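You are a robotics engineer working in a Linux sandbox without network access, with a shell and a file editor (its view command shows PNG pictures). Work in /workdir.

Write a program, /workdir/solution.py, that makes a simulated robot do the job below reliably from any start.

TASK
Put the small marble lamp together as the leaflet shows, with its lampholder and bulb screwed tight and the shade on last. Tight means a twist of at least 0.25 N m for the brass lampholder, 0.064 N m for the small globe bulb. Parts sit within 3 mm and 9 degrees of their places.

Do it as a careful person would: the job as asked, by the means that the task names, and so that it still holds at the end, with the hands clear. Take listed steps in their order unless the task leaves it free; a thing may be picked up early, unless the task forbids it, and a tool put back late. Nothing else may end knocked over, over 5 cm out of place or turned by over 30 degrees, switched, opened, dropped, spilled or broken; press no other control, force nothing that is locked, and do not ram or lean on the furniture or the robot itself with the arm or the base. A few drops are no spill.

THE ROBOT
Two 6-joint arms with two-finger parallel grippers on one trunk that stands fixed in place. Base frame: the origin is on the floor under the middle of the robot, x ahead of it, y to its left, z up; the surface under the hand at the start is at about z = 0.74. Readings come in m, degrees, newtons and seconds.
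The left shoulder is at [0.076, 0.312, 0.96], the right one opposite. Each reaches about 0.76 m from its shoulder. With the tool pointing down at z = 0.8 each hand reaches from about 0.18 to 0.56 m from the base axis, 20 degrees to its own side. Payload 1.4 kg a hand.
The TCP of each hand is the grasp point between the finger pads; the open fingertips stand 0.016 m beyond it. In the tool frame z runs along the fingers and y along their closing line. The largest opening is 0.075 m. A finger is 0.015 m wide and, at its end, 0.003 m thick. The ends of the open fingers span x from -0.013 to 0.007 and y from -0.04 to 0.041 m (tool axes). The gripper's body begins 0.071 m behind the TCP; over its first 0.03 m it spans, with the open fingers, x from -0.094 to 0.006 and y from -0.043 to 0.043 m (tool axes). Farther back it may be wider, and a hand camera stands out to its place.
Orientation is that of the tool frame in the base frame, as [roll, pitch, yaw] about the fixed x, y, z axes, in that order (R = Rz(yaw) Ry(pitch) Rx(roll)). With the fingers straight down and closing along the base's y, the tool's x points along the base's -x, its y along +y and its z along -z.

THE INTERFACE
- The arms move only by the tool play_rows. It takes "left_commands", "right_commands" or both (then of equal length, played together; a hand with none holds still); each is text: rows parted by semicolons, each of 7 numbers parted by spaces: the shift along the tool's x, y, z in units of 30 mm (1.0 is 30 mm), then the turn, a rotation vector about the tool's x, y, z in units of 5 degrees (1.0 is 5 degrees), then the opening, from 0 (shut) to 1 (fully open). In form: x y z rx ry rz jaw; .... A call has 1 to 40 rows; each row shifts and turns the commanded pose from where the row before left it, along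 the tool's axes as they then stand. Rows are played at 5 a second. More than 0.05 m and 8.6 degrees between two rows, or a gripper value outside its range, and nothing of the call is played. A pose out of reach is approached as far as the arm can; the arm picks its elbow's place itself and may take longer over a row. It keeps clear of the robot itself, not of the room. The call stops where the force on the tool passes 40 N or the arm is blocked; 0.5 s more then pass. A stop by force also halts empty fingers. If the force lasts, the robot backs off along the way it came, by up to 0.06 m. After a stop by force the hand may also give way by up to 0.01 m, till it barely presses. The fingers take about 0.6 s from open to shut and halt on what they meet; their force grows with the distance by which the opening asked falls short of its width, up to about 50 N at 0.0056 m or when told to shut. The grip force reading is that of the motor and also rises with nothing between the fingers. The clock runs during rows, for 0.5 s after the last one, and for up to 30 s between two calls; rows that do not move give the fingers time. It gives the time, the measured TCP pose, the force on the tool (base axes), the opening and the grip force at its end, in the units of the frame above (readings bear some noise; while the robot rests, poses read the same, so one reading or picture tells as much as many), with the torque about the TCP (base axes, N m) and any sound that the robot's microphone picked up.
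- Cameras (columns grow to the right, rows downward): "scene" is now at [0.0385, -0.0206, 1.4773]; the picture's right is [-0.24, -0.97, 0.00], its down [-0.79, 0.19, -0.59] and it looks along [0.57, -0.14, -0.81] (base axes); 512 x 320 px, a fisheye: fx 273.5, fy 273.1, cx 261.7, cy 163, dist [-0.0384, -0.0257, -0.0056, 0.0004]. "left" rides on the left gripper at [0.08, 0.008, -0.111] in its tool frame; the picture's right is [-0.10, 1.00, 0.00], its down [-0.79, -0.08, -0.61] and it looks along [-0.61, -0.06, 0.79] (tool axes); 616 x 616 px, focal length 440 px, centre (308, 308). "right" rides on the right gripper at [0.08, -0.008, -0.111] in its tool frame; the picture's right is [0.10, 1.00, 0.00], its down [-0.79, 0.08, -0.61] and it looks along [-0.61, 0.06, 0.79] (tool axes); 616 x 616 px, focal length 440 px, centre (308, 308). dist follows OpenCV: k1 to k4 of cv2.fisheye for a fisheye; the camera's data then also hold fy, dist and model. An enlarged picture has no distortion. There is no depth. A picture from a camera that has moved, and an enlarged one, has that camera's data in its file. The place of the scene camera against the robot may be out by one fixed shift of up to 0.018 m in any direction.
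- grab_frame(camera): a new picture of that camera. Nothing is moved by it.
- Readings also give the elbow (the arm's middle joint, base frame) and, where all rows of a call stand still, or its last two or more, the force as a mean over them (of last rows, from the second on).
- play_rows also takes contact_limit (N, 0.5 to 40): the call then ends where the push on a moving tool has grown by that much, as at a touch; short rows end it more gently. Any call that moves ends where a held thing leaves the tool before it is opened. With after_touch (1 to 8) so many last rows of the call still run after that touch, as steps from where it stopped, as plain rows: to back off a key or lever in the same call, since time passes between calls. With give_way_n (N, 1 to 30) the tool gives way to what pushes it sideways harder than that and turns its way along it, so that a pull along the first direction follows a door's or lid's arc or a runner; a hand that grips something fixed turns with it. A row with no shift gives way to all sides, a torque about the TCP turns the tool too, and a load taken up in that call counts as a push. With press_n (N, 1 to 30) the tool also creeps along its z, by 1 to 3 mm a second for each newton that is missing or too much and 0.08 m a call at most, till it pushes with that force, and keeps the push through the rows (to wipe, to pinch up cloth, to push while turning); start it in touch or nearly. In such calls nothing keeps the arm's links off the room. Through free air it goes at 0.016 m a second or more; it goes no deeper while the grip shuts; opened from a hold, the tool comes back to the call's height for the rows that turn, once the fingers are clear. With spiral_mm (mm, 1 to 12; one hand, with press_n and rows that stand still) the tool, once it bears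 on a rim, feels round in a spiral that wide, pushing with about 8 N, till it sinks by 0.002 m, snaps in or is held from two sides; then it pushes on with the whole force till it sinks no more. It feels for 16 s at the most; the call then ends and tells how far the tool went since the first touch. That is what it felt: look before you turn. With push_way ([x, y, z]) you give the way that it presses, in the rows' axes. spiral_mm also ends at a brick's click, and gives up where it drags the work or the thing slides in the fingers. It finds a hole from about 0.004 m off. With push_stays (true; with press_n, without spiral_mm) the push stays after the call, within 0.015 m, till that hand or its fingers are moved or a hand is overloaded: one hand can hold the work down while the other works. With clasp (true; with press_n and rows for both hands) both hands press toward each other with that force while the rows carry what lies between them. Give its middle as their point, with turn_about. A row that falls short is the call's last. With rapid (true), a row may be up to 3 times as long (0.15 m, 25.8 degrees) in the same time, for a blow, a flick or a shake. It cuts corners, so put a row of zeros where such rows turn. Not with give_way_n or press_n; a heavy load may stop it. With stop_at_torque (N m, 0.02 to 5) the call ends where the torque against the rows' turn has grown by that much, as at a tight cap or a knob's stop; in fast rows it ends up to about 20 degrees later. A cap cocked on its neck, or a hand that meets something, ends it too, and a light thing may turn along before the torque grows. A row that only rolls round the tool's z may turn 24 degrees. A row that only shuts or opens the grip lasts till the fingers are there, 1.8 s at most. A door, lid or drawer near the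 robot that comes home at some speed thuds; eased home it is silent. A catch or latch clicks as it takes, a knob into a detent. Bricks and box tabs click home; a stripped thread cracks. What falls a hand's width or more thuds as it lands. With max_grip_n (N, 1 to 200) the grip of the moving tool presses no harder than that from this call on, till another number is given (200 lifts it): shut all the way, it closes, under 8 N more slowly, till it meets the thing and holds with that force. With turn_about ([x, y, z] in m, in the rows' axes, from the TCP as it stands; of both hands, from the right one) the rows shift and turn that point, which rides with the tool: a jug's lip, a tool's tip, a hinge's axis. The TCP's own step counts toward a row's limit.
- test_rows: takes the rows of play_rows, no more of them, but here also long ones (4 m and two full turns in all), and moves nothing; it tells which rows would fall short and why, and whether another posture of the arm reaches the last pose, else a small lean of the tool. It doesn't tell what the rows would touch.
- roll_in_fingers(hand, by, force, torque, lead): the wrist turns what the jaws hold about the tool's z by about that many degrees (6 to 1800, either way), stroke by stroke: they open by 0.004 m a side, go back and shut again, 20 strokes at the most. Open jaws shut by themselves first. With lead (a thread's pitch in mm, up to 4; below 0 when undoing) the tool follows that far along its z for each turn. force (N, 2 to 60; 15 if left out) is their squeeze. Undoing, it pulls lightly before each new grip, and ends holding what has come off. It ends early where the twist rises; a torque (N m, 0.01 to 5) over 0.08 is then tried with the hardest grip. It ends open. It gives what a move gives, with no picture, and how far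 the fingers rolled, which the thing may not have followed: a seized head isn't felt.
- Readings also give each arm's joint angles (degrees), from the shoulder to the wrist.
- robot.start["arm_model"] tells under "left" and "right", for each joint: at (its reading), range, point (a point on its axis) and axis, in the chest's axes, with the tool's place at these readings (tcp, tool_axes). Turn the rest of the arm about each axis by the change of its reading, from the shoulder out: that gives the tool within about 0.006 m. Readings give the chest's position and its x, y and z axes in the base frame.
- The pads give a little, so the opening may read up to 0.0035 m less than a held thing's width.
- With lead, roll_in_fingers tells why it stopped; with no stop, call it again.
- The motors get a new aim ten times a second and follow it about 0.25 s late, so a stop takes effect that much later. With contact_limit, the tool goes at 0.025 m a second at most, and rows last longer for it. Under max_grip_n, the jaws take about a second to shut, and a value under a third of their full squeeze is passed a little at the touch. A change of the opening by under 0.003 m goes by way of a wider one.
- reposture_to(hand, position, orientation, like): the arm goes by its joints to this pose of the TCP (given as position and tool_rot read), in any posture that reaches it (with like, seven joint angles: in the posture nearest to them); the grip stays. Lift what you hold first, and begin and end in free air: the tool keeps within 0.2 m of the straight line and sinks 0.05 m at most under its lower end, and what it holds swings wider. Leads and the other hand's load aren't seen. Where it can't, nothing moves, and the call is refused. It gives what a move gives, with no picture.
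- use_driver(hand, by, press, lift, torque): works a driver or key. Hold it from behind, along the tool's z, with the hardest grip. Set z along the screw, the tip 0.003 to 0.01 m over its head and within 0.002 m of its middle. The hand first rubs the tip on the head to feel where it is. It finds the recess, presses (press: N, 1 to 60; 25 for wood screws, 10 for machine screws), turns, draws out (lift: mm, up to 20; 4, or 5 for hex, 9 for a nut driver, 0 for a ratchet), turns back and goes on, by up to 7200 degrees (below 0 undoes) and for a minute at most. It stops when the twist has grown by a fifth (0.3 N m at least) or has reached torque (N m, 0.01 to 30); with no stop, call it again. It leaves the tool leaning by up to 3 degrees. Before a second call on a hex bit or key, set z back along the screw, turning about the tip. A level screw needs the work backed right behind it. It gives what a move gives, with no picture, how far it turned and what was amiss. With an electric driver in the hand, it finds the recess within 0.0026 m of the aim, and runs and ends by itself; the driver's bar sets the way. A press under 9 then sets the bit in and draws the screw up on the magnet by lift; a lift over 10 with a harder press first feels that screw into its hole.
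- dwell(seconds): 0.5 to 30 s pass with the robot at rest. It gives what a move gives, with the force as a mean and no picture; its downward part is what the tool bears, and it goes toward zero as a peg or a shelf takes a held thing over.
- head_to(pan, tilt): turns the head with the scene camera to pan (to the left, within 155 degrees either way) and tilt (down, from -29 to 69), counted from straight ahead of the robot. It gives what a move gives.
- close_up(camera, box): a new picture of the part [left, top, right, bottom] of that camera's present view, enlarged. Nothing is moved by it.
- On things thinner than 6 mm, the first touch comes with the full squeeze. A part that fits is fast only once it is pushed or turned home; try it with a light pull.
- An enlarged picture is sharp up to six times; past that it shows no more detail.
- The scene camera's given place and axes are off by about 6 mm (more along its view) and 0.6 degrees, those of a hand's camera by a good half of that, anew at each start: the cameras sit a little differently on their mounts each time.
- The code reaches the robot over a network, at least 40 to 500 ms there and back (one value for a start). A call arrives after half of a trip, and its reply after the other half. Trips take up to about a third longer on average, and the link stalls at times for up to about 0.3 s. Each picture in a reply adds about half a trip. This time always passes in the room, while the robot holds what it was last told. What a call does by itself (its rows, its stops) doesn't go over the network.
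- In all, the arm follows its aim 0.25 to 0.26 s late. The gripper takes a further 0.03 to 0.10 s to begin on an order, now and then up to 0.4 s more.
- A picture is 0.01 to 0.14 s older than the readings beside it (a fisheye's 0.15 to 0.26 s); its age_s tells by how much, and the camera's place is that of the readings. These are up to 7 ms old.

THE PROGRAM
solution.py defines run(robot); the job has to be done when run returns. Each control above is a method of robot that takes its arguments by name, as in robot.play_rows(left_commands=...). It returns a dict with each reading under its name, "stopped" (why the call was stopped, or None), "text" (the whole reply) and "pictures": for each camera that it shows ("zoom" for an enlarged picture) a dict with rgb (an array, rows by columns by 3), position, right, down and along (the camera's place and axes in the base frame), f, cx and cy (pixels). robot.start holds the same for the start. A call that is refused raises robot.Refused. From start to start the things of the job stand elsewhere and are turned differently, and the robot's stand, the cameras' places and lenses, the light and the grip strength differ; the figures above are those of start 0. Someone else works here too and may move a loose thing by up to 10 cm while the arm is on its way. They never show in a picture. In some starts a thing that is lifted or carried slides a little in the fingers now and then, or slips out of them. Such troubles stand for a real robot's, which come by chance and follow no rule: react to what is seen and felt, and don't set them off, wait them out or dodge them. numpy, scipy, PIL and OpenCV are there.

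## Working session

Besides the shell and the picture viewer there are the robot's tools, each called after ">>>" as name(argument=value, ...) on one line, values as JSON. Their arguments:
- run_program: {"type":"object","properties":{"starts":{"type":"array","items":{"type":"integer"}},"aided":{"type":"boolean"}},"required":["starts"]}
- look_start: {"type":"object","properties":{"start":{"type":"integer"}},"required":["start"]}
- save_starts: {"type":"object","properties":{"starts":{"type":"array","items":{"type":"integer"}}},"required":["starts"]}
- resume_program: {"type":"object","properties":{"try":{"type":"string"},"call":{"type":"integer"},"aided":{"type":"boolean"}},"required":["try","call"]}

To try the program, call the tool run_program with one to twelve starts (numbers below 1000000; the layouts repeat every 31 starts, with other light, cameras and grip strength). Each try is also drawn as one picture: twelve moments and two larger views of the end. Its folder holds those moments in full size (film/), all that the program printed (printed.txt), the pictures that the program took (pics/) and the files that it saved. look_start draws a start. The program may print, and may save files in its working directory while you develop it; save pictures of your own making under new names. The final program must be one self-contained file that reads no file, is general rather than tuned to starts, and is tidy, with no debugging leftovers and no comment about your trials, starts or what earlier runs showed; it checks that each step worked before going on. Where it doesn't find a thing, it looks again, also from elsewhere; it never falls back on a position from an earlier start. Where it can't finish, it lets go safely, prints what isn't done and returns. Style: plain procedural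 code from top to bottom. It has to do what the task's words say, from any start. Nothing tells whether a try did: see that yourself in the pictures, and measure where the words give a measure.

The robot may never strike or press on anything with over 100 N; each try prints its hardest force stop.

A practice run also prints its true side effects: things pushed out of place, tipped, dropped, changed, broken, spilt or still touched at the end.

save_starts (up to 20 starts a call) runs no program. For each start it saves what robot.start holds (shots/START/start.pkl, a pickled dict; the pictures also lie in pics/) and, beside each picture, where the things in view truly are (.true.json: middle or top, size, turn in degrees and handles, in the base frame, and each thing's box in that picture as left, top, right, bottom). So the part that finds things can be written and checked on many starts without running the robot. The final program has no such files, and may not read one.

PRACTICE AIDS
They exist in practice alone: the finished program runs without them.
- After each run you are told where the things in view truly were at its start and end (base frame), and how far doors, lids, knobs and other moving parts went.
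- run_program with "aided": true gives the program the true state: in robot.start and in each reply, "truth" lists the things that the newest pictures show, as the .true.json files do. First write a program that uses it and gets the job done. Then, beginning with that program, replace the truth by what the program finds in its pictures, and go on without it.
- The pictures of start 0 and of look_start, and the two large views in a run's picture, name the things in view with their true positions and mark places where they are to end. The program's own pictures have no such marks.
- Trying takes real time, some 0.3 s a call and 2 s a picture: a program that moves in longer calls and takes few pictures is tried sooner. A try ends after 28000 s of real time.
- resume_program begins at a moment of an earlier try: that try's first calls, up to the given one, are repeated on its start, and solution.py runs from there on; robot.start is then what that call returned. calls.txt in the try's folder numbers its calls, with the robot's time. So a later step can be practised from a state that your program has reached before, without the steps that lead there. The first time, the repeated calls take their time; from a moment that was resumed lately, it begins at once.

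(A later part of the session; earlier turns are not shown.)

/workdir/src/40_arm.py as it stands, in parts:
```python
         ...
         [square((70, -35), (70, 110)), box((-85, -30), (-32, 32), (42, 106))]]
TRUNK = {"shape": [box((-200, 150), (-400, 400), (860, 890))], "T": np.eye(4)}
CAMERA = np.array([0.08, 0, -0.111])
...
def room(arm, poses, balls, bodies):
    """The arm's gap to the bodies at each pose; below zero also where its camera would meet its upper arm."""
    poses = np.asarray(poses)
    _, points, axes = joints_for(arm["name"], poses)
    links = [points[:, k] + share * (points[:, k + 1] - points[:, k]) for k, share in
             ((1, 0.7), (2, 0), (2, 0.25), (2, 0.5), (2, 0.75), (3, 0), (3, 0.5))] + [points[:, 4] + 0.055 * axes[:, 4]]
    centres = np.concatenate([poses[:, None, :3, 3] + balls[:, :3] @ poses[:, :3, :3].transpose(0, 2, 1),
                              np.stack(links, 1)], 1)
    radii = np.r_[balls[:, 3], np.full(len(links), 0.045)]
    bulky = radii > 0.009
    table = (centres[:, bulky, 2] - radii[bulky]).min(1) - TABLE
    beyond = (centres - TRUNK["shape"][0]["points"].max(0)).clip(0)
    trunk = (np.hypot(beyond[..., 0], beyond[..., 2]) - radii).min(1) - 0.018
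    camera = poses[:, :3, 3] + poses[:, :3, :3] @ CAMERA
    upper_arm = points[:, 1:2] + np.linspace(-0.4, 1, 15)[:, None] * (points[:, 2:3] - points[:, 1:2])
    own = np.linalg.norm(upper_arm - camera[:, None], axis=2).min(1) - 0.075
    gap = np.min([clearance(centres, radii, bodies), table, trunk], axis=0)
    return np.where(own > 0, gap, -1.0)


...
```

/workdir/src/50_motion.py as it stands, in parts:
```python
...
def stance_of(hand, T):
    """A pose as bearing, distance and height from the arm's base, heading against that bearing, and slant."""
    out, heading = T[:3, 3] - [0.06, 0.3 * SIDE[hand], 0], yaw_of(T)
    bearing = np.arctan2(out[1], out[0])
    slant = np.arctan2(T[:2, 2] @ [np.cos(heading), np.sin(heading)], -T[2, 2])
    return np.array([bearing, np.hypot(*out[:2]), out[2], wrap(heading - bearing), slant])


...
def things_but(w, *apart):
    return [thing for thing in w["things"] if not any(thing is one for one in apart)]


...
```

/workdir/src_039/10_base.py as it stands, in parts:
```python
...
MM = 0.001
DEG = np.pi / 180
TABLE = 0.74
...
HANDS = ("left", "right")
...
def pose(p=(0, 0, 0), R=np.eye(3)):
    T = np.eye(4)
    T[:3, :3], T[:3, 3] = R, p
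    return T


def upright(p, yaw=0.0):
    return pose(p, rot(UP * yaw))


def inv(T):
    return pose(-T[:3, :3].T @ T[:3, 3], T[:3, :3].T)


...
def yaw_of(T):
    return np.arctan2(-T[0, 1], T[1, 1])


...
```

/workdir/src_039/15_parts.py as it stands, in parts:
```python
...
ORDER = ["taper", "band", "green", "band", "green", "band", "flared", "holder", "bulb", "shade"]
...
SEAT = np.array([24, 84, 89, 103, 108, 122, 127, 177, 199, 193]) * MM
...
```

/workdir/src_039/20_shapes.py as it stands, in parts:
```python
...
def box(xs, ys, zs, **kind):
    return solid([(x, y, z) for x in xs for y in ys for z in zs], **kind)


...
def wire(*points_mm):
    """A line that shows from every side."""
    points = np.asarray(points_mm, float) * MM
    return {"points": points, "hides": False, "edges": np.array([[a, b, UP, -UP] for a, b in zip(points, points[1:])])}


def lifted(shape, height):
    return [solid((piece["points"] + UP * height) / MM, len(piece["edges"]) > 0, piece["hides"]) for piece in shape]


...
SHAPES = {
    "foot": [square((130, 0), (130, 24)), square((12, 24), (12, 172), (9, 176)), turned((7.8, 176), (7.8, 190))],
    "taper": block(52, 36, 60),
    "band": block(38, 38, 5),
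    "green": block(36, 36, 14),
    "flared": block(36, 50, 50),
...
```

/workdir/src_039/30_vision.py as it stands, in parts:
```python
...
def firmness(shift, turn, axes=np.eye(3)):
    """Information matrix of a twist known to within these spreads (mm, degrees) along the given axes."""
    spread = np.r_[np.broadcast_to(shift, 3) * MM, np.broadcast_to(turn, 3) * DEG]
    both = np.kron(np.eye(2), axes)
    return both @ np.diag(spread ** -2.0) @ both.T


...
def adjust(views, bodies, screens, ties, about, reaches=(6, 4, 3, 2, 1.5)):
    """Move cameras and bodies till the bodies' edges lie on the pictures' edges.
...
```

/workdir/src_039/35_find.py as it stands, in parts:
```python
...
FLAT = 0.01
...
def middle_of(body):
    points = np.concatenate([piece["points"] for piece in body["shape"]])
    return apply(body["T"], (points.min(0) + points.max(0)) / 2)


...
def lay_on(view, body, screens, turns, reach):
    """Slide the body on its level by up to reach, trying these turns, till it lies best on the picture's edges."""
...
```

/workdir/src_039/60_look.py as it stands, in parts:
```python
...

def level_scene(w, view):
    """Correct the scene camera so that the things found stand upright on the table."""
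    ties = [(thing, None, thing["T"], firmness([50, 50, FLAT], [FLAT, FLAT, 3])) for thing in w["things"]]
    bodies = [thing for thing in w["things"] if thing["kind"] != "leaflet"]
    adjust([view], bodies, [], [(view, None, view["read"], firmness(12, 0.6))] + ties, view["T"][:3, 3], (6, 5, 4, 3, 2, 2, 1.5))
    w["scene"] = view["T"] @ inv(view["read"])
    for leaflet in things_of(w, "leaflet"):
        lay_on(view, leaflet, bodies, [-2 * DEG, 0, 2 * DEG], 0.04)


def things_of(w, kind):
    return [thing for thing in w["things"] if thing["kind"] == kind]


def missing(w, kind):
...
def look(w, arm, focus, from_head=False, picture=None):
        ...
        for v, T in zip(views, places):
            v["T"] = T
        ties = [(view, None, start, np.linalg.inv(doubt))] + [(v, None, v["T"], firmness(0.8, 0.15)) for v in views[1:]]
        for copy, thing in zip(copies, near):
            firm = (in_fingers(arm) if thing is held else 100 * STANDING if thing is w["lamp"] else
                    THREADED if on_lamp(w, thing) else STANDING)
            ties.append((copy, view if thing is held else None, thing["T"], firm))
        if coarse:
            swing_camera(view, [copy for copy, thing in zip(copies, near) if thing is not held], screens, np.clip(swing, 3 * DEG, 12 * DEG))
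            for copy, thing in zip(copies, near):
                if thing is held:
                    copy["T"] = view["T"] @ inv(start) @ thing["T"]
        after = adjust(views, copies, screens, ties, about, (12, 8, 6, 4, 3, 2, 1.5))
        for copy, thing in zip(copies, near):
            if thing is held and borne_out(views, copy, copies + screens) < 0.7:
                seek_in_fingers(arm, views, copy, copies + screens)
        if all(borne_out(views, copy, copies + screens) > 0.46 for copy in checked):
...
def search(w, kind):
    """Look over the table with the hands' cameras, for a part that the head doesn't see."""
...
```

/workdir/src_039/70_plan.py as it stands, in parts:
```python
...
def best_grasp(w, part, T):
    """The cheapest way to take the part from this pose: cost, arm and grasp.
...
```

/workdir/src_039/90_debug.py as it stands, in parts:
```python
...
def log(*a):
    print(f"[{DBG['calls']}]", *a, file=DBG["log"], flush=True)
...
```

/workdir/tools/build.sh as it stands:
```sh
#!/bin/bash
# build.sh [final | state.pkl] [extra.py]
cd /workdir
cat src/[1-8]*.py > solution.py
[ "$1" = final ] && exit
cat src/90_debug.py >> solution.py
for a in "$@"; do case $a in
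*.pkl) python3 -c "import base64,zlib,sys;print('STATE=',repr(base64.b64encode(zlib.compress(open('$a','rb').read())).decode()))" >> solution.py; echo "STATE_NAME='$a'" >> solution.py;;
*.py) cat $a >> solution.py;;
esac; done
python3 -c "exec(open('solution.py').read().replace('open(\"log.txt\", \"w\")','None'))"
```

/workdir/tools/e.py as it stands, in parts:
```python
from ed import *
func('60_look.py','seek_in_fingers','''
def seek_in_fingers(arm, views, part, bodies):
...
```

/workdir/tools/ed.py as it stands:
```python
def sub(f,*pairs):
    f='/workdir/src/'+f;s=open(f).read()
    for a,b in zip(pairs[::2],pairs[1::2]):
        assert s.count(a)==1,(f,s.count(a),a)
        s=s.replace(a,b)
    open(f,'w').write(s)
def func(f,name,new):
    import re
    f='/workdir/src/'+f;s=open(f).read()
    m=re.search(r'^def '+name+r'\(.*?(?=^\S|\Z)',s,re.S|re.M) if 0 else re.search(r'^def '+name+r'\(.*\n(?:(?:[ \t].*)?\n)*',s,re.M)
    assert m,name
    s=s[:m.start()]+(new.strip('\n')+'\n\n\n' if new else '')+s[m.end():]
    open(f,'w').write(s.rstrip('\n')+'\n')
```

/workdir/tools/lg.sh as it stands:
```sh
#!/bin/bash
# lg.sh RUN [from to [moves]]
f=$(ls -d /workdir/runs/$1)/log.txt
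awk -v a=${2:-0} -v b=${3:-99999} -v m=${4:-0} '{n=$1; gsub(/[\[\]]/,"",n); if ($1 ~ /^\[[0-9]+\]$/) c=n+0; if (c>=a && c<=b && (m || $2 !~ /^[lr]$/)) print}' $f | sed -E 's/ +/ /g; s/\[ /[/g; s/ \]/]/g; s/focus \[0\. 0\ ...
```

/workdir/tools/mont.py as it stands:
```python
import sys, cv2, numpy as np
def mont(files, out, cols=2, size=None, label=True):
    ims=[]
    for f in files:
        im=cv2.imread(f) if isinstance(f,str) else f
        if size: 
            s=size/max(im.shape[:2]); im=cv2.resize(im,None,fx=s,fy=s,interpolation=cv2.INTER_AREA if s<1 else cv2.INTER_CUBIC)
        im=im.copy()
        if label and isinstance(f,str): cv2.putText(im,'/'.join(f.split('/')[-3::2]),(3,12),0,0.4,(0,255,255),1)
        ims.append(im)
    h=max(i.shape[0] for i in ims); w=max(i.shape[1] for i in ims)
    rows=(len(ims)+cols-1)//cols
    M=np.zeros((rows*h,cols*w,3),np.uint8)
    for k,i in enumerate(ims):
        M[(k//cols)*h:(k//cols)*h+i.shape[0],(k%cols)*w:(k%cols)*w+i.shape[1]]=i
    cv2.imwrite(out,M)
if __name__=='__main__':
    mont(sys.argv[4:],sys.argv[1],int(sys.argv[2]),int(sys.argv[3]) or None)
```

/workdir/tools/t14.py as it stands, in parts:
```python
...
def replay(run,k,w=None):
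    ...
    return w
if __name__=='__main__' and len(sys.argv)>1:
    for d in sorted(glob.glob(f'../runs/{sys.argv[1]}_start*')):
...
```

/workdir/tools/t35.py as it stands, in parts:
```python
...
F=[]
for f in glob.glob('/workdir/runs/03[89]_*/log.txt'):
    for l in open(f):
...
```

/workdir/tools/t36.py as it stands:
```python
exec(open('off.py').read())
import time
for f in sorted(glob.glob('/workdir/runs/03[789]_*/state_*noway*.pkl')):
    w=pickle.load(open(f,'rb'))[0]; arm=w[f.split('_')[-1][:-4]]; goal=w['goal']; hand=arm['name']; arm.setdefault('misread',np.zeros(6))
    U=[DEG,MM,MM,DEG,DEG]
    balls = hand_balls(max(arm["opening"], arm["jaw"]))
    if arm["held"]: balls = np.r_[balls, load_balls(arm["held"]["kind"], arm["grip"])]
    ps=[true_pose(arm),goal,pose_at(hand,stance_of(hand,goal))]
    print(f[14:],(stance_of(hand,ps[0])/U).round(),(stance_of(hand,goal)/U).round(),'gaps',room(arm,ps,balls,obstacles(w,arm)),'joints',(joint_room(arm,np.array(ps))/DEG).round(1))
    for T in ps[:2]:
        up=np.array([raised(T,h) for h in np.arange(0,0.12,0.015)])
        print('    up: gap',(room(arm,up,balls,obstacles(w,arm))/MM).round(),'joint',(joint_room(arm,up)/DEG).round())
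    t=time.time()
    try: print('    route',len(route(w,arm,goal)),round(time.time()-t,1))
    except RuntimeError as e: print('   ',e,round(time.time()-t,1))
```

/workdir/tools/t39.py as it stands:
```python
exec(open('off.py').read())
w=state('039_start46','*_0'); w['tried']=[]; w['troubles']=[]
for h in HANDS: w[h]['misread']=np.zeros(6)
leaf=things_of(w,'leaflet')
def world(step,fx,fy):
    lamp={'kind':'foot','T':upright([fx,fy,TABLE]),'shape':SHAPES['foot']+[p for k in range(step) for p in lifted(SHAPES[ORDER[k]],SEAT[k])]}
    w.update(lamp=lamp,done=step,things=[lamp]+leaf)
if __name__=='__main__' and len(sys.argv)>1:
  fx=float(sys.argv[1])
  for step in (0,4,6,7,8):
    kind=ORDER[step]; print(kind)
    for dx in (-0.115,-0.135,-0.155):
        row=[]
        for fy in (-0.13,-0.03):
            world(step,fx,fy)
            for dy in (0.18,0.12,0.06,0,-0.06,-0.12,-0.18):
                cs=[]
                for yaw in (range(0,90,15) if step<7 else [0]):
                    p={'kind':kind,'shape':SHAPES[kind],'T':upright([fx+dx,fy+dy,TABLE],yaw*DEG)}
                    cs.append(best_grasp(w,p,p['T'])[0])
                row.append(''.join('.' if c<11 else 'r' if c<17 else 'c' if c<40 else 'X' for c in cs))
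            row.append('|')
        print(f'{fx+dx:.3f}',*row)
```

```bash
cd /workdir/tools; python3 - <<'EOF'
from ed import *
sub('40_arm.py','box((-200, 150), (-400, 400), (860, 890))], "T": np.eye(4)}','box((-200, 162), (-400, 400), (830, 860))], "T": np.eye(4)}',
'''    beyond = (centres - TRUNK["shape"][0]["points"].max(0)).clip(0)
    trunk = (np.hypot(beyond[..., 0], beyond[..., 2]) - radii).min(1) - 0.018
''','''    as_read = centres + np.cross((arm["misread"] @ axes)[:, None], centres) + (arm["misread"] @ np.cross(points, axes))[:, None]
    beyond = (np.array([centres, as_read]) - TRUNK["shape"][0]["points"].max(0)).clip(0)
    trunk = (np.hypot(beyond[..., 0], beyond[..., 2]) - radii).min((0, 2)) - 3 * MM
''','''    """The arm's gap to the bodies at each pose; below zero also where its camera would meet its upper arm."""''',
'''    """The arm's gap to the bodies, the table and the robot itself at each pose, which must also be clear as it reads."""''')
func('60_look.py','level_scene','''
def level_scene(w, view):
    """Correct the scene camera so that the things found stand upright on the table, and the trunk's edge is in its place."""
    ties = [(thing, None, thing["T"], firmness([50, 50, FLAT], [FLAT, FLAT, 3])) for thing in w["things"]]
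    bodies = [thing for thing in w["things"] if thing["kind"] != "leaflet"]
    adjust([view], bodies, [], [(view, None, view["read"], firmness(12, 0.6))] + ties, view["T"][:3, 3], (6, 5, 4, 3, 2, 2, 1.5))
    trunk = dict(TRUNK)
    lay_on(view, trunk, [], [0], 0.025)
    for thing in w["things"] + [view]:
        thing["T"] = pose(trunk["T"][:3, 3] * [-1, 0, 0]) @ thing["T"]
    w["scene"] = view["T"] @ inv(view["read"])
    for leaflet in things_of(w, "leaflet"):
        lay_on(view, leaflet, bodies, [-2 * DEG, 0, 2 * DEG], 0.04)
''')
sub('60_look.py','trunk = dict(TRUNK)','trunk = dict(TRUNK, shape=[wire((162, -200, 860), (162, 200, 860))])')
EOF
cat > t40.py <<'EOF'
exec(open('t14.py').read().split("if __name__")[0])
import re,io,contextlib
for d in sorted(glob.glob('../runs/03[1789]_start*'))[int(sys.argv[1])::2]:
    run=os.path.basename(d)
    m=re.search(r'look \w+ foot True.*TRUE \[(.*?)\]',open(d+'/log.txt').read())
    with contextlib.redirect_stdout(io.StringIO()): w=replay(run,0)
    print(run,len(w['things']),((middle_of(w['lamp'])-eval(m[1]))/MM).round(1))
EOF
(python3 t40.py 0 & python3 t40.py 1; wait) | pr -3 -t -w 150
```

```text
031_start0 14 [-1.6  5.3 -0. ]			  038_start45 14 [0.  7.1 0. ]			    031_start8 14 [-1.6	 9.6 -0. ]
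031_start10 14 [-2.   3.6 -0. ]			  039_start33 14 [ 0.6	2.2 -0. ]		    037_start15 14 [-1.2 14.5 -0. ]
031_start12 14 [-1.3 14.8 -0. ]			  039_start38 14 [-1.5 15.1 -0. ]		    037_start9 14 [-0.3 -1.6 -0. ]
031_start2 14 [-0.5  2.1 -0. ]			  039_start45 14 [0.1 7.1 0. ]			    038_start35 14 [-1.	 -6.6 -0. ]
031_start5 14 [-0.6  4.9 -0. ]			  031_start1 14 [-1.6 12.  -0. ]		    038_start44 14 [-1.3 13.  -0. ]
031_start7 14 [-0.2 18.4 -0. ]			  031_start11 14 [ -1.1 -10.   -0. ]		    038_start46 14 [-1.2  3.1 -0. ]
037_start13 14 [-0.9 -5.7 -0. ]			  031_start14 14 [-0.1	6.7  0. ]		    039_start35 14 [-1.	 -6.9 -0. ]
037_start4 14 [ 0.4 -4.1 -0. ]			  031_start3 14 [-1.7  0.8 -0. ]		    039_start41 14 [-1.5 10.  -0. ]
038_start31 14 [-1.5  7.4 -0. ]			  031_start6 14 [ 0.1 -6.2 -0. ]		    039_start46 14 [-1.2  3.1 -0. ]
038_start40 14 [-1.9 -9.3 -0. ]
```

```bash
cd /workdir/tools; cat > t43.py <<'EOF'
exec(open('t39.py').read().split("if __name__")[0])
# random cramped cases with the shade near and real misreadings
rng=np.random.default_rng(int(sys.argv[1])); res={}
for n in range(int(sys.argv[2])):
    step=rng.choice([0,2,4,6,7,8]); kind=ORDER[step]; fy=rng.choice([-0.13,-0.08,-0.03,0.02,0.07]); world(step,0.355,fy)
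    for h in HANDS: w[h]['misread']=rng.normal(size=6)*1.7*DEG
    sh={'kind':'shade','shape':SHAPES['shade'],'T':upright([0.355+rng.uniform(-0.07,0.2),fy+rng.uniform(-0.41,-0.19),TABLE])}
    p={'kind':kind,'shape':SHAPES[kind],'T':upright([rng.uniform(0.205,0.25),fy+rng.uniform(-0.3 if step>5 else -0.05,0.1 if step>6 else 0.3),TABLE],rng.uniform(0,6))}
    if np.linalg.norm(p['T'][:2,3]-sh['T'][:2,3])<0.16: continue
    w['things'].append(sh)
    c=best_grasp(w,p,p['T'])[0]; res.setdefault(kind,[]).append('.' if c<11 else 'r' if c<17 else 'c' if c<25 else 'C' if c<60 else 'X')
    if c>25 and len(sys.argv)>3: print(kind,p['T'][:2,3],round(yaw_of(p['T'])/DEG)%90,fy,sh['T'][:2,3],round(float(c),0))
for k,v in sorted(res.items()): print(k,{c:v.count(c) for c in '.rcCX'})
EOF
time python3 t43.py 0 500 v
```

```text
bulb {'.': 83, 'r': 2, 'c': 0, 'C': 0, 'X': 0}
flared {'.': 62, 'r': 13, 'c': 0, 'C': 0, 'X': 0}
green {'.': 102, 'r': 53, 'c': 2, 'C': 0, 'X': 0}
holder {'.': 78, 'r': 2, 'c': 0, 'C': 0, 'X': 0}
taper {'.': 51, 'r': 25, 'c': 0, 'C': 0, 'X': 0}
real	1m22.825s
user	1m25.256s
sys	0m3.245s
```

```bash
cd /workdir/tools; python3 t36.py | grep -v up: | cut -c1-170; cat > t44.py <<'EOF'
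exec(open('t14.py').read().split("if __name__")[0])
rng=np.random.default_rng(0)
for run,step in (('039_start45',7),('039_start46',6),('039_start46',7),('031_start6',4)):
    w=replay(run,0)
    for k in range(step):
        p=things_of(w,ORDER[k])[-1]; w['things']=things_but(w,p); w['lamp']['shape']=w['lamp']['shape']+lifted(p['shape'],SEAT[k])
    w['done']=step; p=things_of(w,ORDER[step])[0]
    for n in range(4):
        for h in HANDS: w[h]['misread']=rng.normal(size=6)*1.7*DEG*(n>0)
        c,arm,g=best_grasp(w,p,p['T']); print('  ',p['T'][:2,3],round(c,1),arm['name'],(stance_of(arm['name'],p['T']@g)/[DEG,MM,MM,DEG,DEG]).round())
EOF
python3 t44.py; cd ..; tools/lg.sh 039_start35 200 222 | cut -c1-200; python3 tools/mont.py v/a.png 2 700 runs/039_start35/o0205_look.jpg runs/039_start35/o02[12]*_survey.jpg
```

```text
038_start45/state_334_noway_right.pkl [ 41. 189. 822. -57. -35.] [ 60. 434. 813. -91. -35.] gaps [-0.0001  0.0413  0.0413] joints [31.3 23.7 23.8]
    the right arm has no free way 1.5
039_start45/state_352_noway_right.pkl [ 32. 329. 961.  58.  40.] [ 40. 189. 825. -55. -35.] gaps [ 0.0282 -0.0027 -0.0027] joints [36.1 30.1 30.1]
    route 32 0.2
039_start45/state_362_noway_right.pkl [-67. 281. 980.  18.  21.] [ 40. 189. 825. -55. -35.] gaps [0.05   0.0004 0.0004] joints [32.4 30.1 30.1]
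    route 42 0.4
039_start45/state_371_noway_right.pkl [-67. 281. 980.  18.  21.] [ 40. 189. 825. -55. -35.] gaps [0.05   0.0004 0.0004] joints [32.4 30.1 30.1]
    route 42 0.4
039_start45/state_469_noway_right.pkl [ 41. 186. 823. -71. -16.] [ 61. 434. 813. -91. -15.] gaps [0.0006 0.05   0.05  ] joints [37.9 27.1 27.3]
    route 38 1.8
039_start46/state_403_noway_right.pkl [ 41. 185. 823. -72. -36.] [  67.  540.  812. -112.  -35.] gaps [-0.003   0.0481  0.0481] joints [31.9 13.4 13.6]
    route 45 0.9
039_start45 5s 14 lea0.73 foo0.66 sha0.51 tra0.44 hol0.85 rin0.71 tap0.80 fla0.76 bul0.62 gre0.78 gre0.72
   [ 0.2101 -0.1769] 7.2 right [ 40. 194. 784. -70.  10.]
   [ 0.2101 -0.1769] 14.2 left [-72. 500. 785.  87.  -5.]
   [ 0.2101 -0.1769] 7.4 right [ 40. 194. 784. -70.  10.]
   [ 0.2101 -0.1769] 13.0 left [-72. 500. 784.  87.  -0.]
039_start46 5s 14 lea0.74 foo0.76 sha0.51 tra0.51 hol0.85 rin0.68 bul0.82 tap0.80 fla0.62 gre0.76 gre0.66
   [ 0.2204 -0.0255] 2.8 right [ 60. 317. 794. -42.  15.]
   [ 0.2204 -0.0255] 9.6 right [ 60. 317. 795. -42.  10.]
   [ 0.2204 -0.0255] 5.2 left [-64. 363. 794.  82.  15.]
   [ 0.2204 -0.0255] 3.9 right [ 59. 314. 789.  49.  65.]
039_start46 5s 14 lea0.74 foo0.76 sha0.51 tra0.51 hol0.85 rin0.68 bul0.82 tap0.80 fla0.62 gre0.76 gre0.66
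   [ 0.2102 -0.2207] 1.3 left [-73. 538. 780. -62.  50.]
   [ 0.2102 -0.2207] 6.3 right [ 27. 172. 785. -27. -10.]
   [ 0.2102 -0.2207] 1.3 left [-73. 538. 780. -62.  50.]
   [ 0.2102 -0.2207] 1.5 left [-73. 538. 780. -62.  50.]
031_start6 5s 14 lea0.67 foo0.66 sha0.65 tra0.39 hol0.86 rin0.66 bul0.67 tap0.62 fla0.57 gre0.71 gre0.66
   [ 0.2417 -0.1377] 0.0 left [-67. 469. 758. -37.  45.]
   [ 0.2417 -0.1377] 0.0 left [-67. 469. 758. -37.  45.]
   [ 0.2417 -0.1377] 0.0 left [-67. 469. 758. -37.  45.]
   [ 0.2417 -0.1377] 0.1 left [-67. 469. 758. -37.  45.]
[200] look left band True [band 0.92/38 0.88/108] tool [-0.8 -0.8 0.3 0. -0.1 0.] focus [0.3 0.2 0.2 0.7] TRUE yaw -179.0 tilt 0 z [0.843 0.848] diff [-4.6 -6.7 0.7]
[200] ==== step 4 green
[205] look right green False [green 0.28/127] tool [0. -0. 0. 0. 0. 0.] focus [0. -0. -0. 0.] TRUE yaw -29.0 tilt 0 z [0.74 0.754] diff [-3. -6.2 0.]
[207] look right green False [green 0.29/127] tool [0. -0. -0. 0. 0. 0.] focus [0. -0. -0. 0.] TRUE yaw -29.0 tilt 0 z [0.74 0.754] diff [-3. -6.2 0.]
[207] TROUBLE the green isnt where it should be [assemble fit_part take check_look]
[218] spokes 56.2 -> 56.2 TRUE yaw -32.0 tilt 0 z [0.74 0.83] diff [-3.4 -8.6 -0.]
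[218] survey [-0.1 2. -0.6 -0.2 -0.4 -0.]
[218] leaflet [669.5 10.2 740.] yaw 2.4 lean 0.0 0.78 
[218] foot [350.1 -86.9 740.] yaw -0.4 lean 0.0 0.74 
[218] shade [430.6 -289.6 740.] yaw 56.2 lean 0.0 0.81 TRUE yaw -32.0 tilt 0 z [0.74 0.83] diff [-3.4 -8.6 -0.]
[218] tray [438.3 188.6 740.] yaw -0.3 lean 0.0 0.48 
[218] band [437.2 118.4 755.] yaw 0.1 lean 0.0 0.00 TRUE yaw -90.0 tilt 0 z [0.755 0.76] diff [-2.8 -6.6 0.5]
[218] holder [257.3 -224.3 740.] yaw 0.1 lean 0.0 0.89 TRUE yaw 64.0 tilt 0 z [0.74 0.778] diff [-5.7 -6.3 0.]
[218] ring [293.3 -448. 740.] yaw -0.1 lean 0.0 0.69 
[218] flared [274.6 -317. 740.] yaw 20.7 lean 0.0 0.63 TRUE yaw -69.0 tilt 0 z [0.74 0.79] diff [-6.4 -7. 0.]
[218] bulb [524.3 -465.3 740.] yaw -0.1 lean 0.0 0.53 TRUE yaw -118.0 tilt 0 z [0.74 0.804] diff [-5.7 -9.3 0.1]
[218] green [300. 163.8 740.] yaw -29.1 lean 0.0 0.74 TRUE yaw -29.0 tilt 0 z [0.74 0.754] diff [-3. -6.2 0.]
[218] ==== step 4 green
[220] look left green True [green 0.80/128] tool [1.1 0.1 0.2 -0.1 -0.2 0.] focus [-0.1 0.9 0. -0.2] TRUE yaw -29.0 tilt 0 z [0.74 0.754] diff [-3.1 -5.4 0.]
[222] look left green True [green 0.79/128] tool [0.2 0.2 -0. 0. -0. -0.] focus [0.2 0.1 0. 0.] TRUE yaw -29.0 tilt 0 z [0.74 0.754] diff [-2.9 -5.3 0.]
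```

View /workdir/v/a.png

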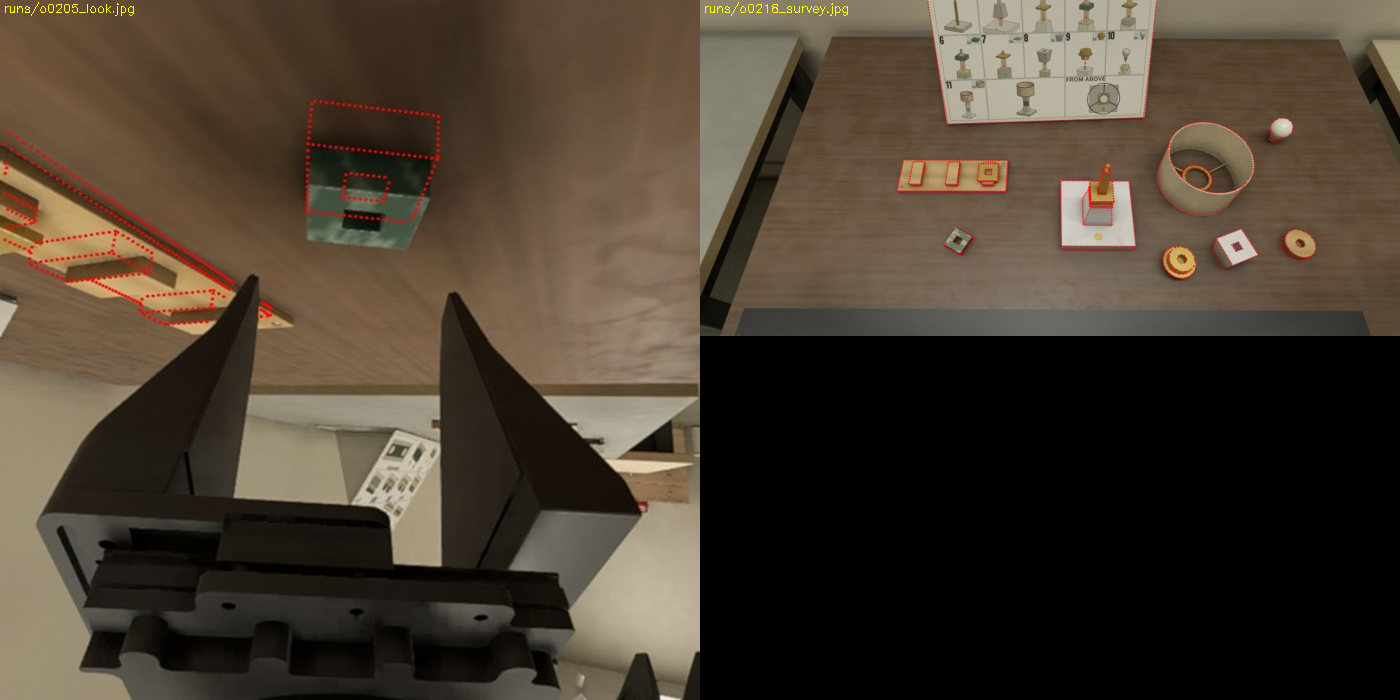

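```bash
cd /workdir/tools; python3 - <<'EOF'
from ed import *
sub('60_look.py','np.clip(swing, 3 * DEG, 12 * DEG)','np.clip(swing, 5.5 * DEG, 12 * DEG)')
EOF
cd ..; tools/build.sh
```

```text
(no output)
```

>>> run_program(starts=[76,77,68,73,74,75,63,65,67,70,71,66], aided=true)

```text
start 76: the program ran to its end; ended at 725 s after 508 calls; force stops 0; side effects: none; picture: runs/040_start76/film.png
truly, at the start (base frame, m): tall marble taper middle [0.357, 0.012, 0.77], turned 121.0 degrees; brass band middle [0.44, 0.215, 0.757], turned -90.0 degrees; brass band middle [0.44, 0.145, 0.757], turned -90.0 degrees; brass band middle [0.44, 0.075, 0.757], turned -90.0 degrees; green marble block middle [0.39, 0.316, 0.747], turned -39.0 degrees; green marble block middle [0.274, 0.116, 0.747], turned 88.0 degrees; flared marble block middle [0.47, -0.084, 0.765], turned 58.0 degrees; small linen lampshade middle [0.29, -0.342, 0.785], turned -107.0 degrees; brass lampholder middle [0.21, -0.183, 0.759], turned 132.0 degrees; small globe bulb middle [0.471, -0.468, 0.772], turned 138.0 degrees; marble lamp foot middle [0.355, -0.13, 0.835], turned -90.0 degrees; leaflet middle [0.656, 0.006, 0.873], turned -81.0 degrees
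truly, at the end (base frame, m): tall marble taper middle [0.355, -0.13, 0.794], turned 90.0 degrees; flared marble block middle [0.355, -0.13, 0.892], turned 90.0 degrees; small linen lampshade middle [0.29, -0.342, 0.785], turned -107.0 degrees; brass lampholder middle [0.195, -0.151, 0.763], turned 136.0 degrees; small globe bulb middle [0.471, -0.468, 0.772], turned 138.0 degrees; model shelf middle [0.305, 0.855, 0.757], turned 0.0 degrees; model end panel middle [0.43, 0.838, 0.782], turned -180.0 degrees
After 7 of 10 parts: the holder isn't where it should be.
After 7 of 10 parts: the holder isn't where it should be.
After 7 of 10 parts: the holder isn't where it should be.
After 7 of 10 parts: the holder isn't where it should be.
After 7 of 10 parts: the holder isn't where it should be.
After 7 of 10 parts: the holder isn't where it should be.
After 7 of 10 parts: the left arm stopped: stopped in row 9 (left hand): the held thing left the tool; the commanded pose is now the measured one.
After 7 of 10 parts: no hand can take the holder.
Not fitted: holder, bulb, shade.

start 77: the program ran to its end; ended at 396 s after 334 calls; force stops 0; side effects: none; picture: runs/040_start77/film.png
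truly, at the start (base frame, m): tall marble taper middle [0.389, 0.455, 0.77], turned -42.0 degrees; brass band middle [0.44, 0.315, 0.757], turned -90.0 degrees; brass band middle [0.44, 0.245, 0.757], turned -90.0 degrees; brass band middle [0.44, 0.175, 0.757], turned -90.0 degrees; green marble block middle [0.306, 0.228, 0.747], turned -160.0 degrees; green marble block middle [0.511, 0.063, 0.747], turned -115.0 degrees; flared marble block middle [0.221, -0.028, 0.765], turned 107.0 degrees; brass lampholder middle [0.21, -0.223, 0.759], turned 4.0 degrees; small globe bulb middle [0.386, -0.162, 0.772], turned 179.0 degrees; marble lamp foot middle [0.355, -0.03, 0.835], turned -90.0 degrees; leaflet middle [0.681, -0.084, 0.873], turned -83.0 degrees
truly, at the end (base frame, m): tall marble taper middle [0.355, -0.03, 0.794], turned -91.0 degrees; brass band middle [0.43, 0.208, 0.748], turned -98.0 degrees; green marble block middle [0.355, -0.03, 0.855], turned 180.0 degrees; flared marble block middle [0.221, -0.028, 0.765], turned 107.0 degrees; small linen lampshade middle [0.464, -0.434, 0.785], turned 100.0 degrees; brass lampholder middle [0.21, -0.223, 0.759], turned 4.0 degrees; small globe bulb middle [0.386, -0.162, 0.772], turned 179.0 degrees
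After 5 of 10 parts: the left arm stopped: stopped in row 10 (left hand): the held thing left the tool; the commanded pose is now the measured one.
After 5 of 10 parts: no hand can take the band.
After 5 of 10 parts: no hand can take the band.
After 5 of 10 parts: no hand can take the band.
After 5 of 10 parts: no hand can take the band.
After 5 of 10 parts: no hand can take the band.
After 5 of 10 parts: no hand can take the band.
After 5 of 10 parts: no hand can take the band.
Not fitted: band, flared, holder, bulb, shade.

start 68: the program ran to its end; ended at 902 s after 702 calls; force stops 0; side effects: none; picture: runs/040_start68/film.png
truly, at the start (base frame, m): tall marble taper middle [0.312, 0.083, 0.77], turned -75.0 degrees; brass band middle [0.49, 0.215, 0.757], turned -90.0 degrees; brass band middle [0.49, 0.145, 0.757], turned -90.0 degrees; brass band middle [0.49, 0.075, 0.757], turned -90.0 degrees; green marble block middle [0.241, -0.13, 0.747], turned -14.0 degrees; green marble block middle [0.346, 0.298, 0.747], turned -91.0 degrees; flared marble block middle [0.285, -0.299, 0.765], turned -1.0 degrees; small linen lampshade middle [0.528, -0.433, 0.785], turned -56.0 degrees; brass lampholder middle [0.474, -0.249, 0.759], turned -109.0 degrees; small globe bulb middle [0.357, -0.376, 0.772], turned -104.0 degrees; marble lamp foot middle [0.405, -0.13, 0.835], turned -90.0 degrees
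truly, at the end (base frame, m): tall marble taper middle [0.405, -0.13, 0.794], turned -91.0 degrees; brass band middle [0.405, -0.13, 0.826], turned 179.0 degrees; brass band middle [0.405, -0.13, 0.845], turned -1.0 degrees; green marble block middle [0.405, -0.13, 0.836], turned -1.0 degrees; flared marble block middle [0.405, -0.13, 0.892], turned 0.0 degrees; small linen lampshade middle [0.406, -0.129, 0.978], turned 30.0 degrees; brass lampholder middle [0.405, -0.13, 0.936], turned -47.0 degrees; small globe bulb middle [0.405, -0.13, 0.971], turned -29.0 degrees; model shelf middle [0.355, 0.855, 0.757], turned 0.0 degrees
The lamp is put together.

start 73: the program ran to its end; ended at 1161 s after 713 calls; force stops 0; side effects: none; picture: runs/040_start73/film.png
truly, at the start (base frame, m): tall marble taper middle [0.278, -0.011, 0.77], turned -151.0 degrees; brass band middle [0.49, 0.265, 0.757], turned -90.0 degrees; brass band middle [0.49, 0.195, 0.757], turned -90.0 degrees; brass band middle [0.49, 0.125, 0.757], turned -90.0 degrees; green marble block middle [0.517, 0.012, 0.747], turned -166.0 degrees; green marble block middle [0.247, 0.143, 0.747], turned 159.0 degrees; flared marble block middle [0.364, 0.058, 0.765], turned -8.0 degrees; small linen lampshade middle [0.531, -0.497, 0.785], turned 91.0 degrees; brass lampholder middle [0.255, -0.219, 0.759], turned -101.0 degrees; small globe bulb middle [0.496, -0.212, 0.772], turned -25.0 degrees; marble lamp foot middle [0.405, -0.08, 0.835], turned -90.0 degrees; leaflet middle [0.738, -0.177, 0.873], turned -97.0 degrees
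truly, at the end (base frame, m): tall marble taper middle [0.405, -0.081, 0.794], turned 179.0 degrees; brass band middle [0.405, -0.081, 0.826], turned 179.0 degrees; brass band middle [0.405, -0.08, 0.845], turned 179.0 degrees; brass band middle [0.405, -0.08, 0.864], turned 179.0 degrees; green marble block middle [0.405, -0.08, 0.855], turned 179.0 degrees; green marble block middle [0.405, -0.081, 0.836], turned 179.0 degrees; small linen lampshade middle [0.403, -0.08, 0.978], turned 151.0 degrees; brass lampholder middle [0.405, -0.08, 0.936], turned -131.0 degrees; small globe bulb middle [0.405, -0.08, 0.971], turned 80.0 degrees
The lamp is put together.

start 74: the program ran to its end; ended at 1120 s after 760 calls; force stops 0; side effects: none; picture: runs/040_start74/film.png
truly, at the start (base frame, m): tall marble taper middle [0.256, 0.083, 0.77], turned -83.0 degrees; brass band middle [0.49, 0.265, 0.757], turned -90.0 degrees; brass band middle [0.49, 0.195, 0.757], turned -90.0 degrees; brass band middle [0.49, 0.125, 0.757], turned -90.0 degrees; green marble block middle [0.35, 0.353, 0.747], turned -151.0 degrees; green marble block middle [0.275, -0.015, 0.747], turned -143.0 degrees; flared marble block middle [0.592, -0.049, 0.765], turned -91.0 degrees; small linen lampshade middle [0.502, -0.418, 0.785], turned 44.0 degrees; brass lampholder middle [0.559, -0.152, 0.759], turned -43.0 degrees; small globe bulb middle [0.356, -0.336, 0.772], turned 99.0 degrees; marble lamp foot middle [0.405, -0.08, 0.835], turned -90.0 degrees
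truly, at the end (base frame, m): tall marble taper middle [0.405, -0.08, 0.794], turned -90.0 degrees; brass band middle [0.405, -0.081, 0.826], turned 179.0 degrees; brass band middle [0.405, -0.08, 0.864], turned 179.0 degrees; green marble block middle [0.405, -0.081, 0.836], turned 180.0 degrees; small linen lampshade middle [0.404, -0.079, 0.978], turned 151.0 degrees; brass lampholder middle [0.405, -0.08, 0.936], turned -14.0 degrees; small globe bulb middle [0.405, -0.08, 0.971], turned -157.0 degrees; model shelf middle [0.355, 0.905, 0.757], turned 0.0 degrees
After 6 of 10 parts: the right arm stopped: stopped in row 3 (right hand): the held thing left the tool; the commanded pose is now the measured one.
The lamp is put together.

start 75: the program ran to its end; ended at 943 s after 748 calls; force stops 0; side effects: none; picture: runs/040_start75/film.png
truly, at the start (base frame, m): tall marble taper middle [0.609, -0.007, 0.77], turned -150.0 degrees; brass band middle [0.54, 0.315, 0.757], turned -90.0 degrees; brass band middle [0.54, 0.245, 0.757], turned -90.0 degrees; brass band middle [0.54, 0.175, 0.757], turned -90.0 degrees; green marble block middle [0.284, 0.158, 0.747], turned -2.0 degrees; green marble block middle [0.357, 0.355, 0.747], turned 179.0 degrees; flared marble block middle [0.413, -0.268, 0.765], turned -94.0 degrees; small linen lampshade middle [0.549, -0.297, 0.785], turned -86.0 degrees; brass lampholder middle [0.314, 0.047, 0.759], turned -127.0 degrees; small globe bulb middle [0.556, -0.171, 0.772], turned 69.0 degrees; marble lamp foot middle [0.455, -0.03, 0.835], turned -90.0 degrees
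truly, at the end (base frame, m): tall marble taper middle [0.455, -0.03, 0.794], turned 179.0 degrees; brass band middle [0.455, -0.03, 0.845], turned -180.0 degrees; brass band middle [0.455, -0.03, 0.826], turned 179.0 degrees; brass band middle [0.455, -0.03, 0.864], turned 179.0 degrees; green marble block middle [0.455, -0.03, 0.836], turned 0.0 degrees; green marble block middle [0.455, -0.03, 0.855], turned -1.0 degrees; flared marble block middle [0.455, -0.03, 0.892], turned 0.0 degrees; small linen lampshade middle [0.453, -0.03, 0.978], turned 31.0 degrees; brass lampholder middle [0.455, -0.03, 0.936], turned -127.0 degrees; small globe bulb middle [0.455, -0.03, 0.971], turned 176.0 degrees
The lamp is put together.

start 63: the program ran to its end; ended at 984 s after 706 calls; force stops 0; side effects: none; picture: runs/040_start63/film.png
truly, at the start (base frame, m): tall marble taper middle [0.423, 0.469, 0.77], turned 144.0 degrees; brass band middle [0.49, 0.365, 0.757], turned -90.0 degrees; brass band middle [0.49, 0.295, 0.757], turned -90.0 degrees; brass band middle [0.49, 0.225, 0.757], turned -90.0 degrees; green marble block middle [0.252, 0.089, 0.747], turned 93.0 degrees; green marble block middle [0.609, 0.276, 0.747], turned -12.0 degrees; flared marble block middle [0.261, -0.001, 0.765], turned 99.0 degrees; small linen lampshade middle [0.612, -0.254, 0.785], turned 98.0 degrees; brass lampholder middle [0.242, -0.243, 0.759], turned -146.0 degrees; small globe bulb middle [0.315, -0.094, 0.772], turned 22.0 degrees; marble lamp foot middle [0.405, 0.02, 0.835], turned -90.0 degrees
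truly, at the end (base frame, m): tall marble taper middle [0.405, 0.02, 0.794], turned 90.0 degrees; brass band middle [0.405, 0.02, 0.826], turned 180.0 degrees; brass band middle [0.405, 0.02, 0.864], turned 180.0 degrees; green marble block middle [0.405, 0.02, 0.836], turned 90.0 degrees; flared marble block middle [0.405, 0.02, 0.892], turned 89.0 degrees; small linen lampshade middle [0.406, 0.02, 0.978], turned 154.0 degrees; brass lampholder middle [0.405, 0.02, 0.936], turned -175.0 degrees; small globe bulb middle [0.405, 0.02, 0.971], turned -10.0 degrees
The lamp is put together.

start 65: the program ran to its end; ended at 1028 s after 738 calls; force stops 0; side effects: none; picture: runs/040_start65/film.png
truly, at the start (base frame, m): tall marble taper middle [0.47, 0.381, 0.77], turned 87.0 degrees; brass band middle [0.49, 0.265, 0.757], turned -90.0 degrees; brass band middle [0.49, 0.195, 0.757], turned -90.0 degrees; brass band middle [0.49, 0.125, 0.757], turned -90.0 degrees; green marble block middle [0.533, 0.001, 0.747], turned 178.0 degrees; green marble block middle [0.32, 0.282, 0.747], turned -22.0 degrees; flared marble block middle [0.276, -0.105, 0.765], turned 40.0 degrees; small linen lampshade middle [0.465, -0.344, 0.785], turned -112.0 degrees; brass lampholder middle [0.265, -0.368, 0.759], turned 21.0 degrees; small globe bulb middle [0.253, -0.45, 0.772], turned 62.0 degrees; marble lamp foot middle [0.405, -0.08, 0.835], turned -90.0 degrees; leaflet middle [0.699, -0.165, 0.873], turned -90.0 degrees
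truly, at the end (base frame, m): tall marble taper middle [0.405, -0.08, 0.794], turned 0.0 degrees; brass band middle [0.404, -0.08, 0.845], turned 179.0 degrees; brass band middle [0.405, -0.08, 0.826], turned 179.0 degrees; brass band middle [0.405, -0.08, 0.864], turned 179.0 degrees; green marble block middle [0.405, -0.08, 0.855], turned 179.0 degrees; green marble block middle [0.404, -0.08, 0.836], turned 179.0 degrees; flared marble block middle [0.405, -0.08, 0.892], turned 0.0 degrees; small linen lampshade middle [0.404, -0.078, 0.978], turned 29.0 degrees; brass lampholder middle [0.405, -0.08, 0.936], turned 160.0 degrees; small globe bulb middle [0.405, -0.08, 0.971], turned -102.0 degrees; model shelf middle [0.355, 0.905, 0.757], turned 0.0 degrees
The lamp is put together.

start 67: the program ran to its end; ended at 871 s after 704 calls; force stops 0; side effects: none; picture: runs/040_start67/film.png
truly, at the start (base frame, m): tall marble taper middle [0.347, 0.367, 0.77], turned 157.0 degrees; brass band middle [0.49, 0.265, 0.757], turned -90.0 degrees; brass band middle [0.49, 0.195, 0.757], turned -90.0 degrees; brass band middle [0.49, 0.125, 0.757], turned -90.0 degrees; green marble block middle [0.311, 0.239, 0.747], turned -43.0 degrees; green marble block middle [0.387, 0.208, 0.747], turned 82.0 degrees; flared marble block middle [0.331, 0.095, 0.765], turned -38.0 degrees; small linen lampshade middle [0.465, -0.253, 0.785], turned -90.0 degrees; brass lampholder middle [0.257, -0.051, 0.759], turned 175.0 degrees; marble lamp foot middle [0.405, -0.08, 0.835], turned -90.0 degrees
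truly, at the end (base frame, m): tall marble taper middle [0.405, -0.081, 0.794], turned 0.0 degrees; brass band middle [0.405, -0.081, 0.826], turned 180.0 degrees; brass band middle [0.405, -0.08, 0.864], turned 180.0 degrees; green marble block middle [0.405, -0.08, 0.836], turned 89.0 degrees; flared marble block middle [0.405, -0.081, 0.892], turned -90.0 degrees; small linen lampshade middle [0.405, -0.079, 0.978], turned -91.0 degrees; brass lampholder middle [0.405, -0.08, 0.936], turned 151.0 degrees; small globe bulb middle [0.405, -0.08, 0.971], turned 154.0 degrees
The lamp is put together.

start 70: the program ran to its end; ended at 1191 s after 813 calls; force stops 0; side effects: none; picture: runs/040_start70/film.png
truly, at the start (base frame, m): tall marble taper middle [0.329, 0.054, 0.77], turned -63.0 degrees; brass band middle [0.54, 0.315, 0.757], turned -90.0 degrees; brass band middle [0.54, 0.175, 0.757], turned -90.0 degrees; green marble block middle [0.45, 0.119, 0.747], turned -141.0 degrees; green marble block middle [0.317, 0.16, 0.747], turned 4.0 degrees; flared marble block middle [0.489, -0.159, 0.765], turned 68.0 degrees; small linen lampshade middle [0.474, -0.317, 0.785], turned 40.0 degrees; brass lampholder middle [0.314, -0.201, 0.759], turned 89.0 degrees; marble lamp foot middle [0.455, -0.03, 0.835], turned -90.0 degrees
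truly, at the end (base frame, m): tall marble taper middle [0.455, -0.03, 0.794], turned -90.0 degrees; brass band middle [0.455, -0.03, 0.826], turned 180.0 degrees; brass band middle [0.456, -0.03, 0.864], turned 180.0 degrees; brass band middle [0.456, -0.03, 0.845], turned 180.0 degrees; green marble block middle [0.456, -0.03, 0.855], turned 90.0 degrees; green marble block middle [0.456, -0.03, 0.836], turned 0.0 degrees; flared marble block middle [0.456, -0.03, 0.892], turned 180.0 degrees; small linen lampshade middle [0.456, -0.03, 0.978], turned 152.0 degrees; brass lampholder middle [0.455, -0.03, 0.936], turned -136.0 degrees; small globe bulb middle [0.455, -0.03, 0.971], turned -21.0 degrees
After 1 of 10 parts: the band isn't between the fingers.
After 2 of 10 parts: the left arm stopped: stopped in row 3 (left hand): the held thing left the tool; the commanded pose is now the measured one.
After 2 of 10 parts: the green lies askew.
After 4 of 10 parts: the green isn't where it should be.
The lamp is put together.

start 71: the program ran to its end; ended at 1119 s after 860 calls; force stops 0; side effects: none; picture: runs/040_start71/film.png
truly, at the start (base frame, m): tall marble taper middle [0.345, 0.125, 0.77], turned -117.0 degrees; brass band middle [0.54, 0.315, 0.757], turned -90.0 degrees; brass band middle [0.54, 0.245, 0.757], turned -90.0 degrees; brass band middle [0.54, 0.175, 0.757], turned -90.0 degrees; green marble block middle [0.455, 0.266, 0.747], turned -163.0 degrees; green marble block middle [0.394, 0.402, 0.747], turned -165.0 degrees; flared marble block middle [0.342, 0.034, 0.765], turned 6.0 degrees; small linen lampshade middle [0.588, -0.354, 0.785], turned -151.0 degrees; brass lampholder middle [0.319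, -0.074, 0.759], turned -84.0 degrees; small globe bulb middle [0.344, -0.29, 0.772], turned -163.0 degrees; marble lamp foot middle [0.455, -0.03, 0.835], turned -90.0 degrees
truly, at the end (base frame, m): tall marble taper middle [0.455, -0.03, 0.794], turned -90.0 degrees; brass band middle [0.455, -0.03, 0.826], turned 180.0 degrees; brass band middle [0.455, -0.029, 0.864], turned 180.0 degrees; brass band middle [0.456, -0.03, 0.845], turned 179.0 degrees; green marble block middle [0.455, -0.03, 0.836], turned 90.0 degrees; green marble block middle [0.455, -0.03, 0.855], turned 89.0 degrees; small linen lampshade middle [0.454, -0.029, 0.978], turned -88.0 degrees; brass lampholder middle [0.455, -0.03, 0.936], turned -109.0 degrees; small globe bulb middle [0.455, -0.03, 0.971], turned -13.0 degrees
After 0 of 10 parts: the left hand's camera doesn't show the lamp's foot.
After 0 of 10 parts: the left hand's camera doesn't show the lamp's foot.
After 0 of 10 parts: the left hand's camera doesn't show the lamp's foot.
After 0 of 10 parts: the left hand's camera doesn't show the lamp's foot.
After 0 of 10 parts: the left hand's camera doesn't show the lamp's foot.
After 0 of 10 parts: the left hand's camera doesn't show the lamp's foot.
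After 0 of 10 parts: the left hand's camera doesn't show the lamp's foot.
The lamp is put together.

start 66: the program ran to its end; ended at 930 s after 717 calls; force stops 0; side effects: none; picture: runs/040_start66/film.png
truly, at the start (base frame, m): tall marble taper middle [0.346, 0.059, 0.77], turned 69.0 degrees; brass band middle [0.44, 0.265, 0.757], turned -90.0 degrees; brass band middle [0.44, 0.195, 0.757], turned -90.0 degrees; brass band middle [0.44, 0.125, 0.757], turned -90.0 degrees; green marble block middle [0.328, 0.244, 0.747], turned -40.0 degrees; green marble block middle [0.303, 0.17, 0.747], turned -29.0 degrees; flared marble block middle [0.281, -0.31, 0.765], turned -69.0 degrees; small linen lampshade middle [0.434, -0.281, 0.785], turned -32.0 degrees; brass lampholder middle [0.263, -0.218, 0.759], turned 64.0 degrees; small globe bulb middle [0.53, -0.456, 0.772], turned -118.0 degrees; marble lamp foot middle [0.355, -0.08, 0.835], turned -90.0 degrees; leaflet middle [0.67, 0.019, 0.873], turned -87.0 degrees
truly, at the end (base frame, m): tall marble taper middle [0.355, -0.08, 0.794], turned 90.0 degrees; brass band middle [0.355, -0.081, 0.864], turned 180.0 degrees; brass band middle [0.355, -0.081, 0.826], turned 180.0 degrees; green marble block middle [0.355, -0.08, 0.855], turned 0.0 degrees; flared marble block middle [0.355, -0.08, 0.892], turned 90.0 degrees; small linen lampshade middle [0.356, -0.081, 0.978], turned 31.0 degrees; brass lampholder middle [0.355, -0.08, 0.936], turned 44.0 degrees; small globe bulb middle [0.355, -0.08, 0.971], turned -88.0 degrees; model shelf middle [0.305, 0.905, 0.757], turned 0.0 degrees
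The lamp is put together.
```

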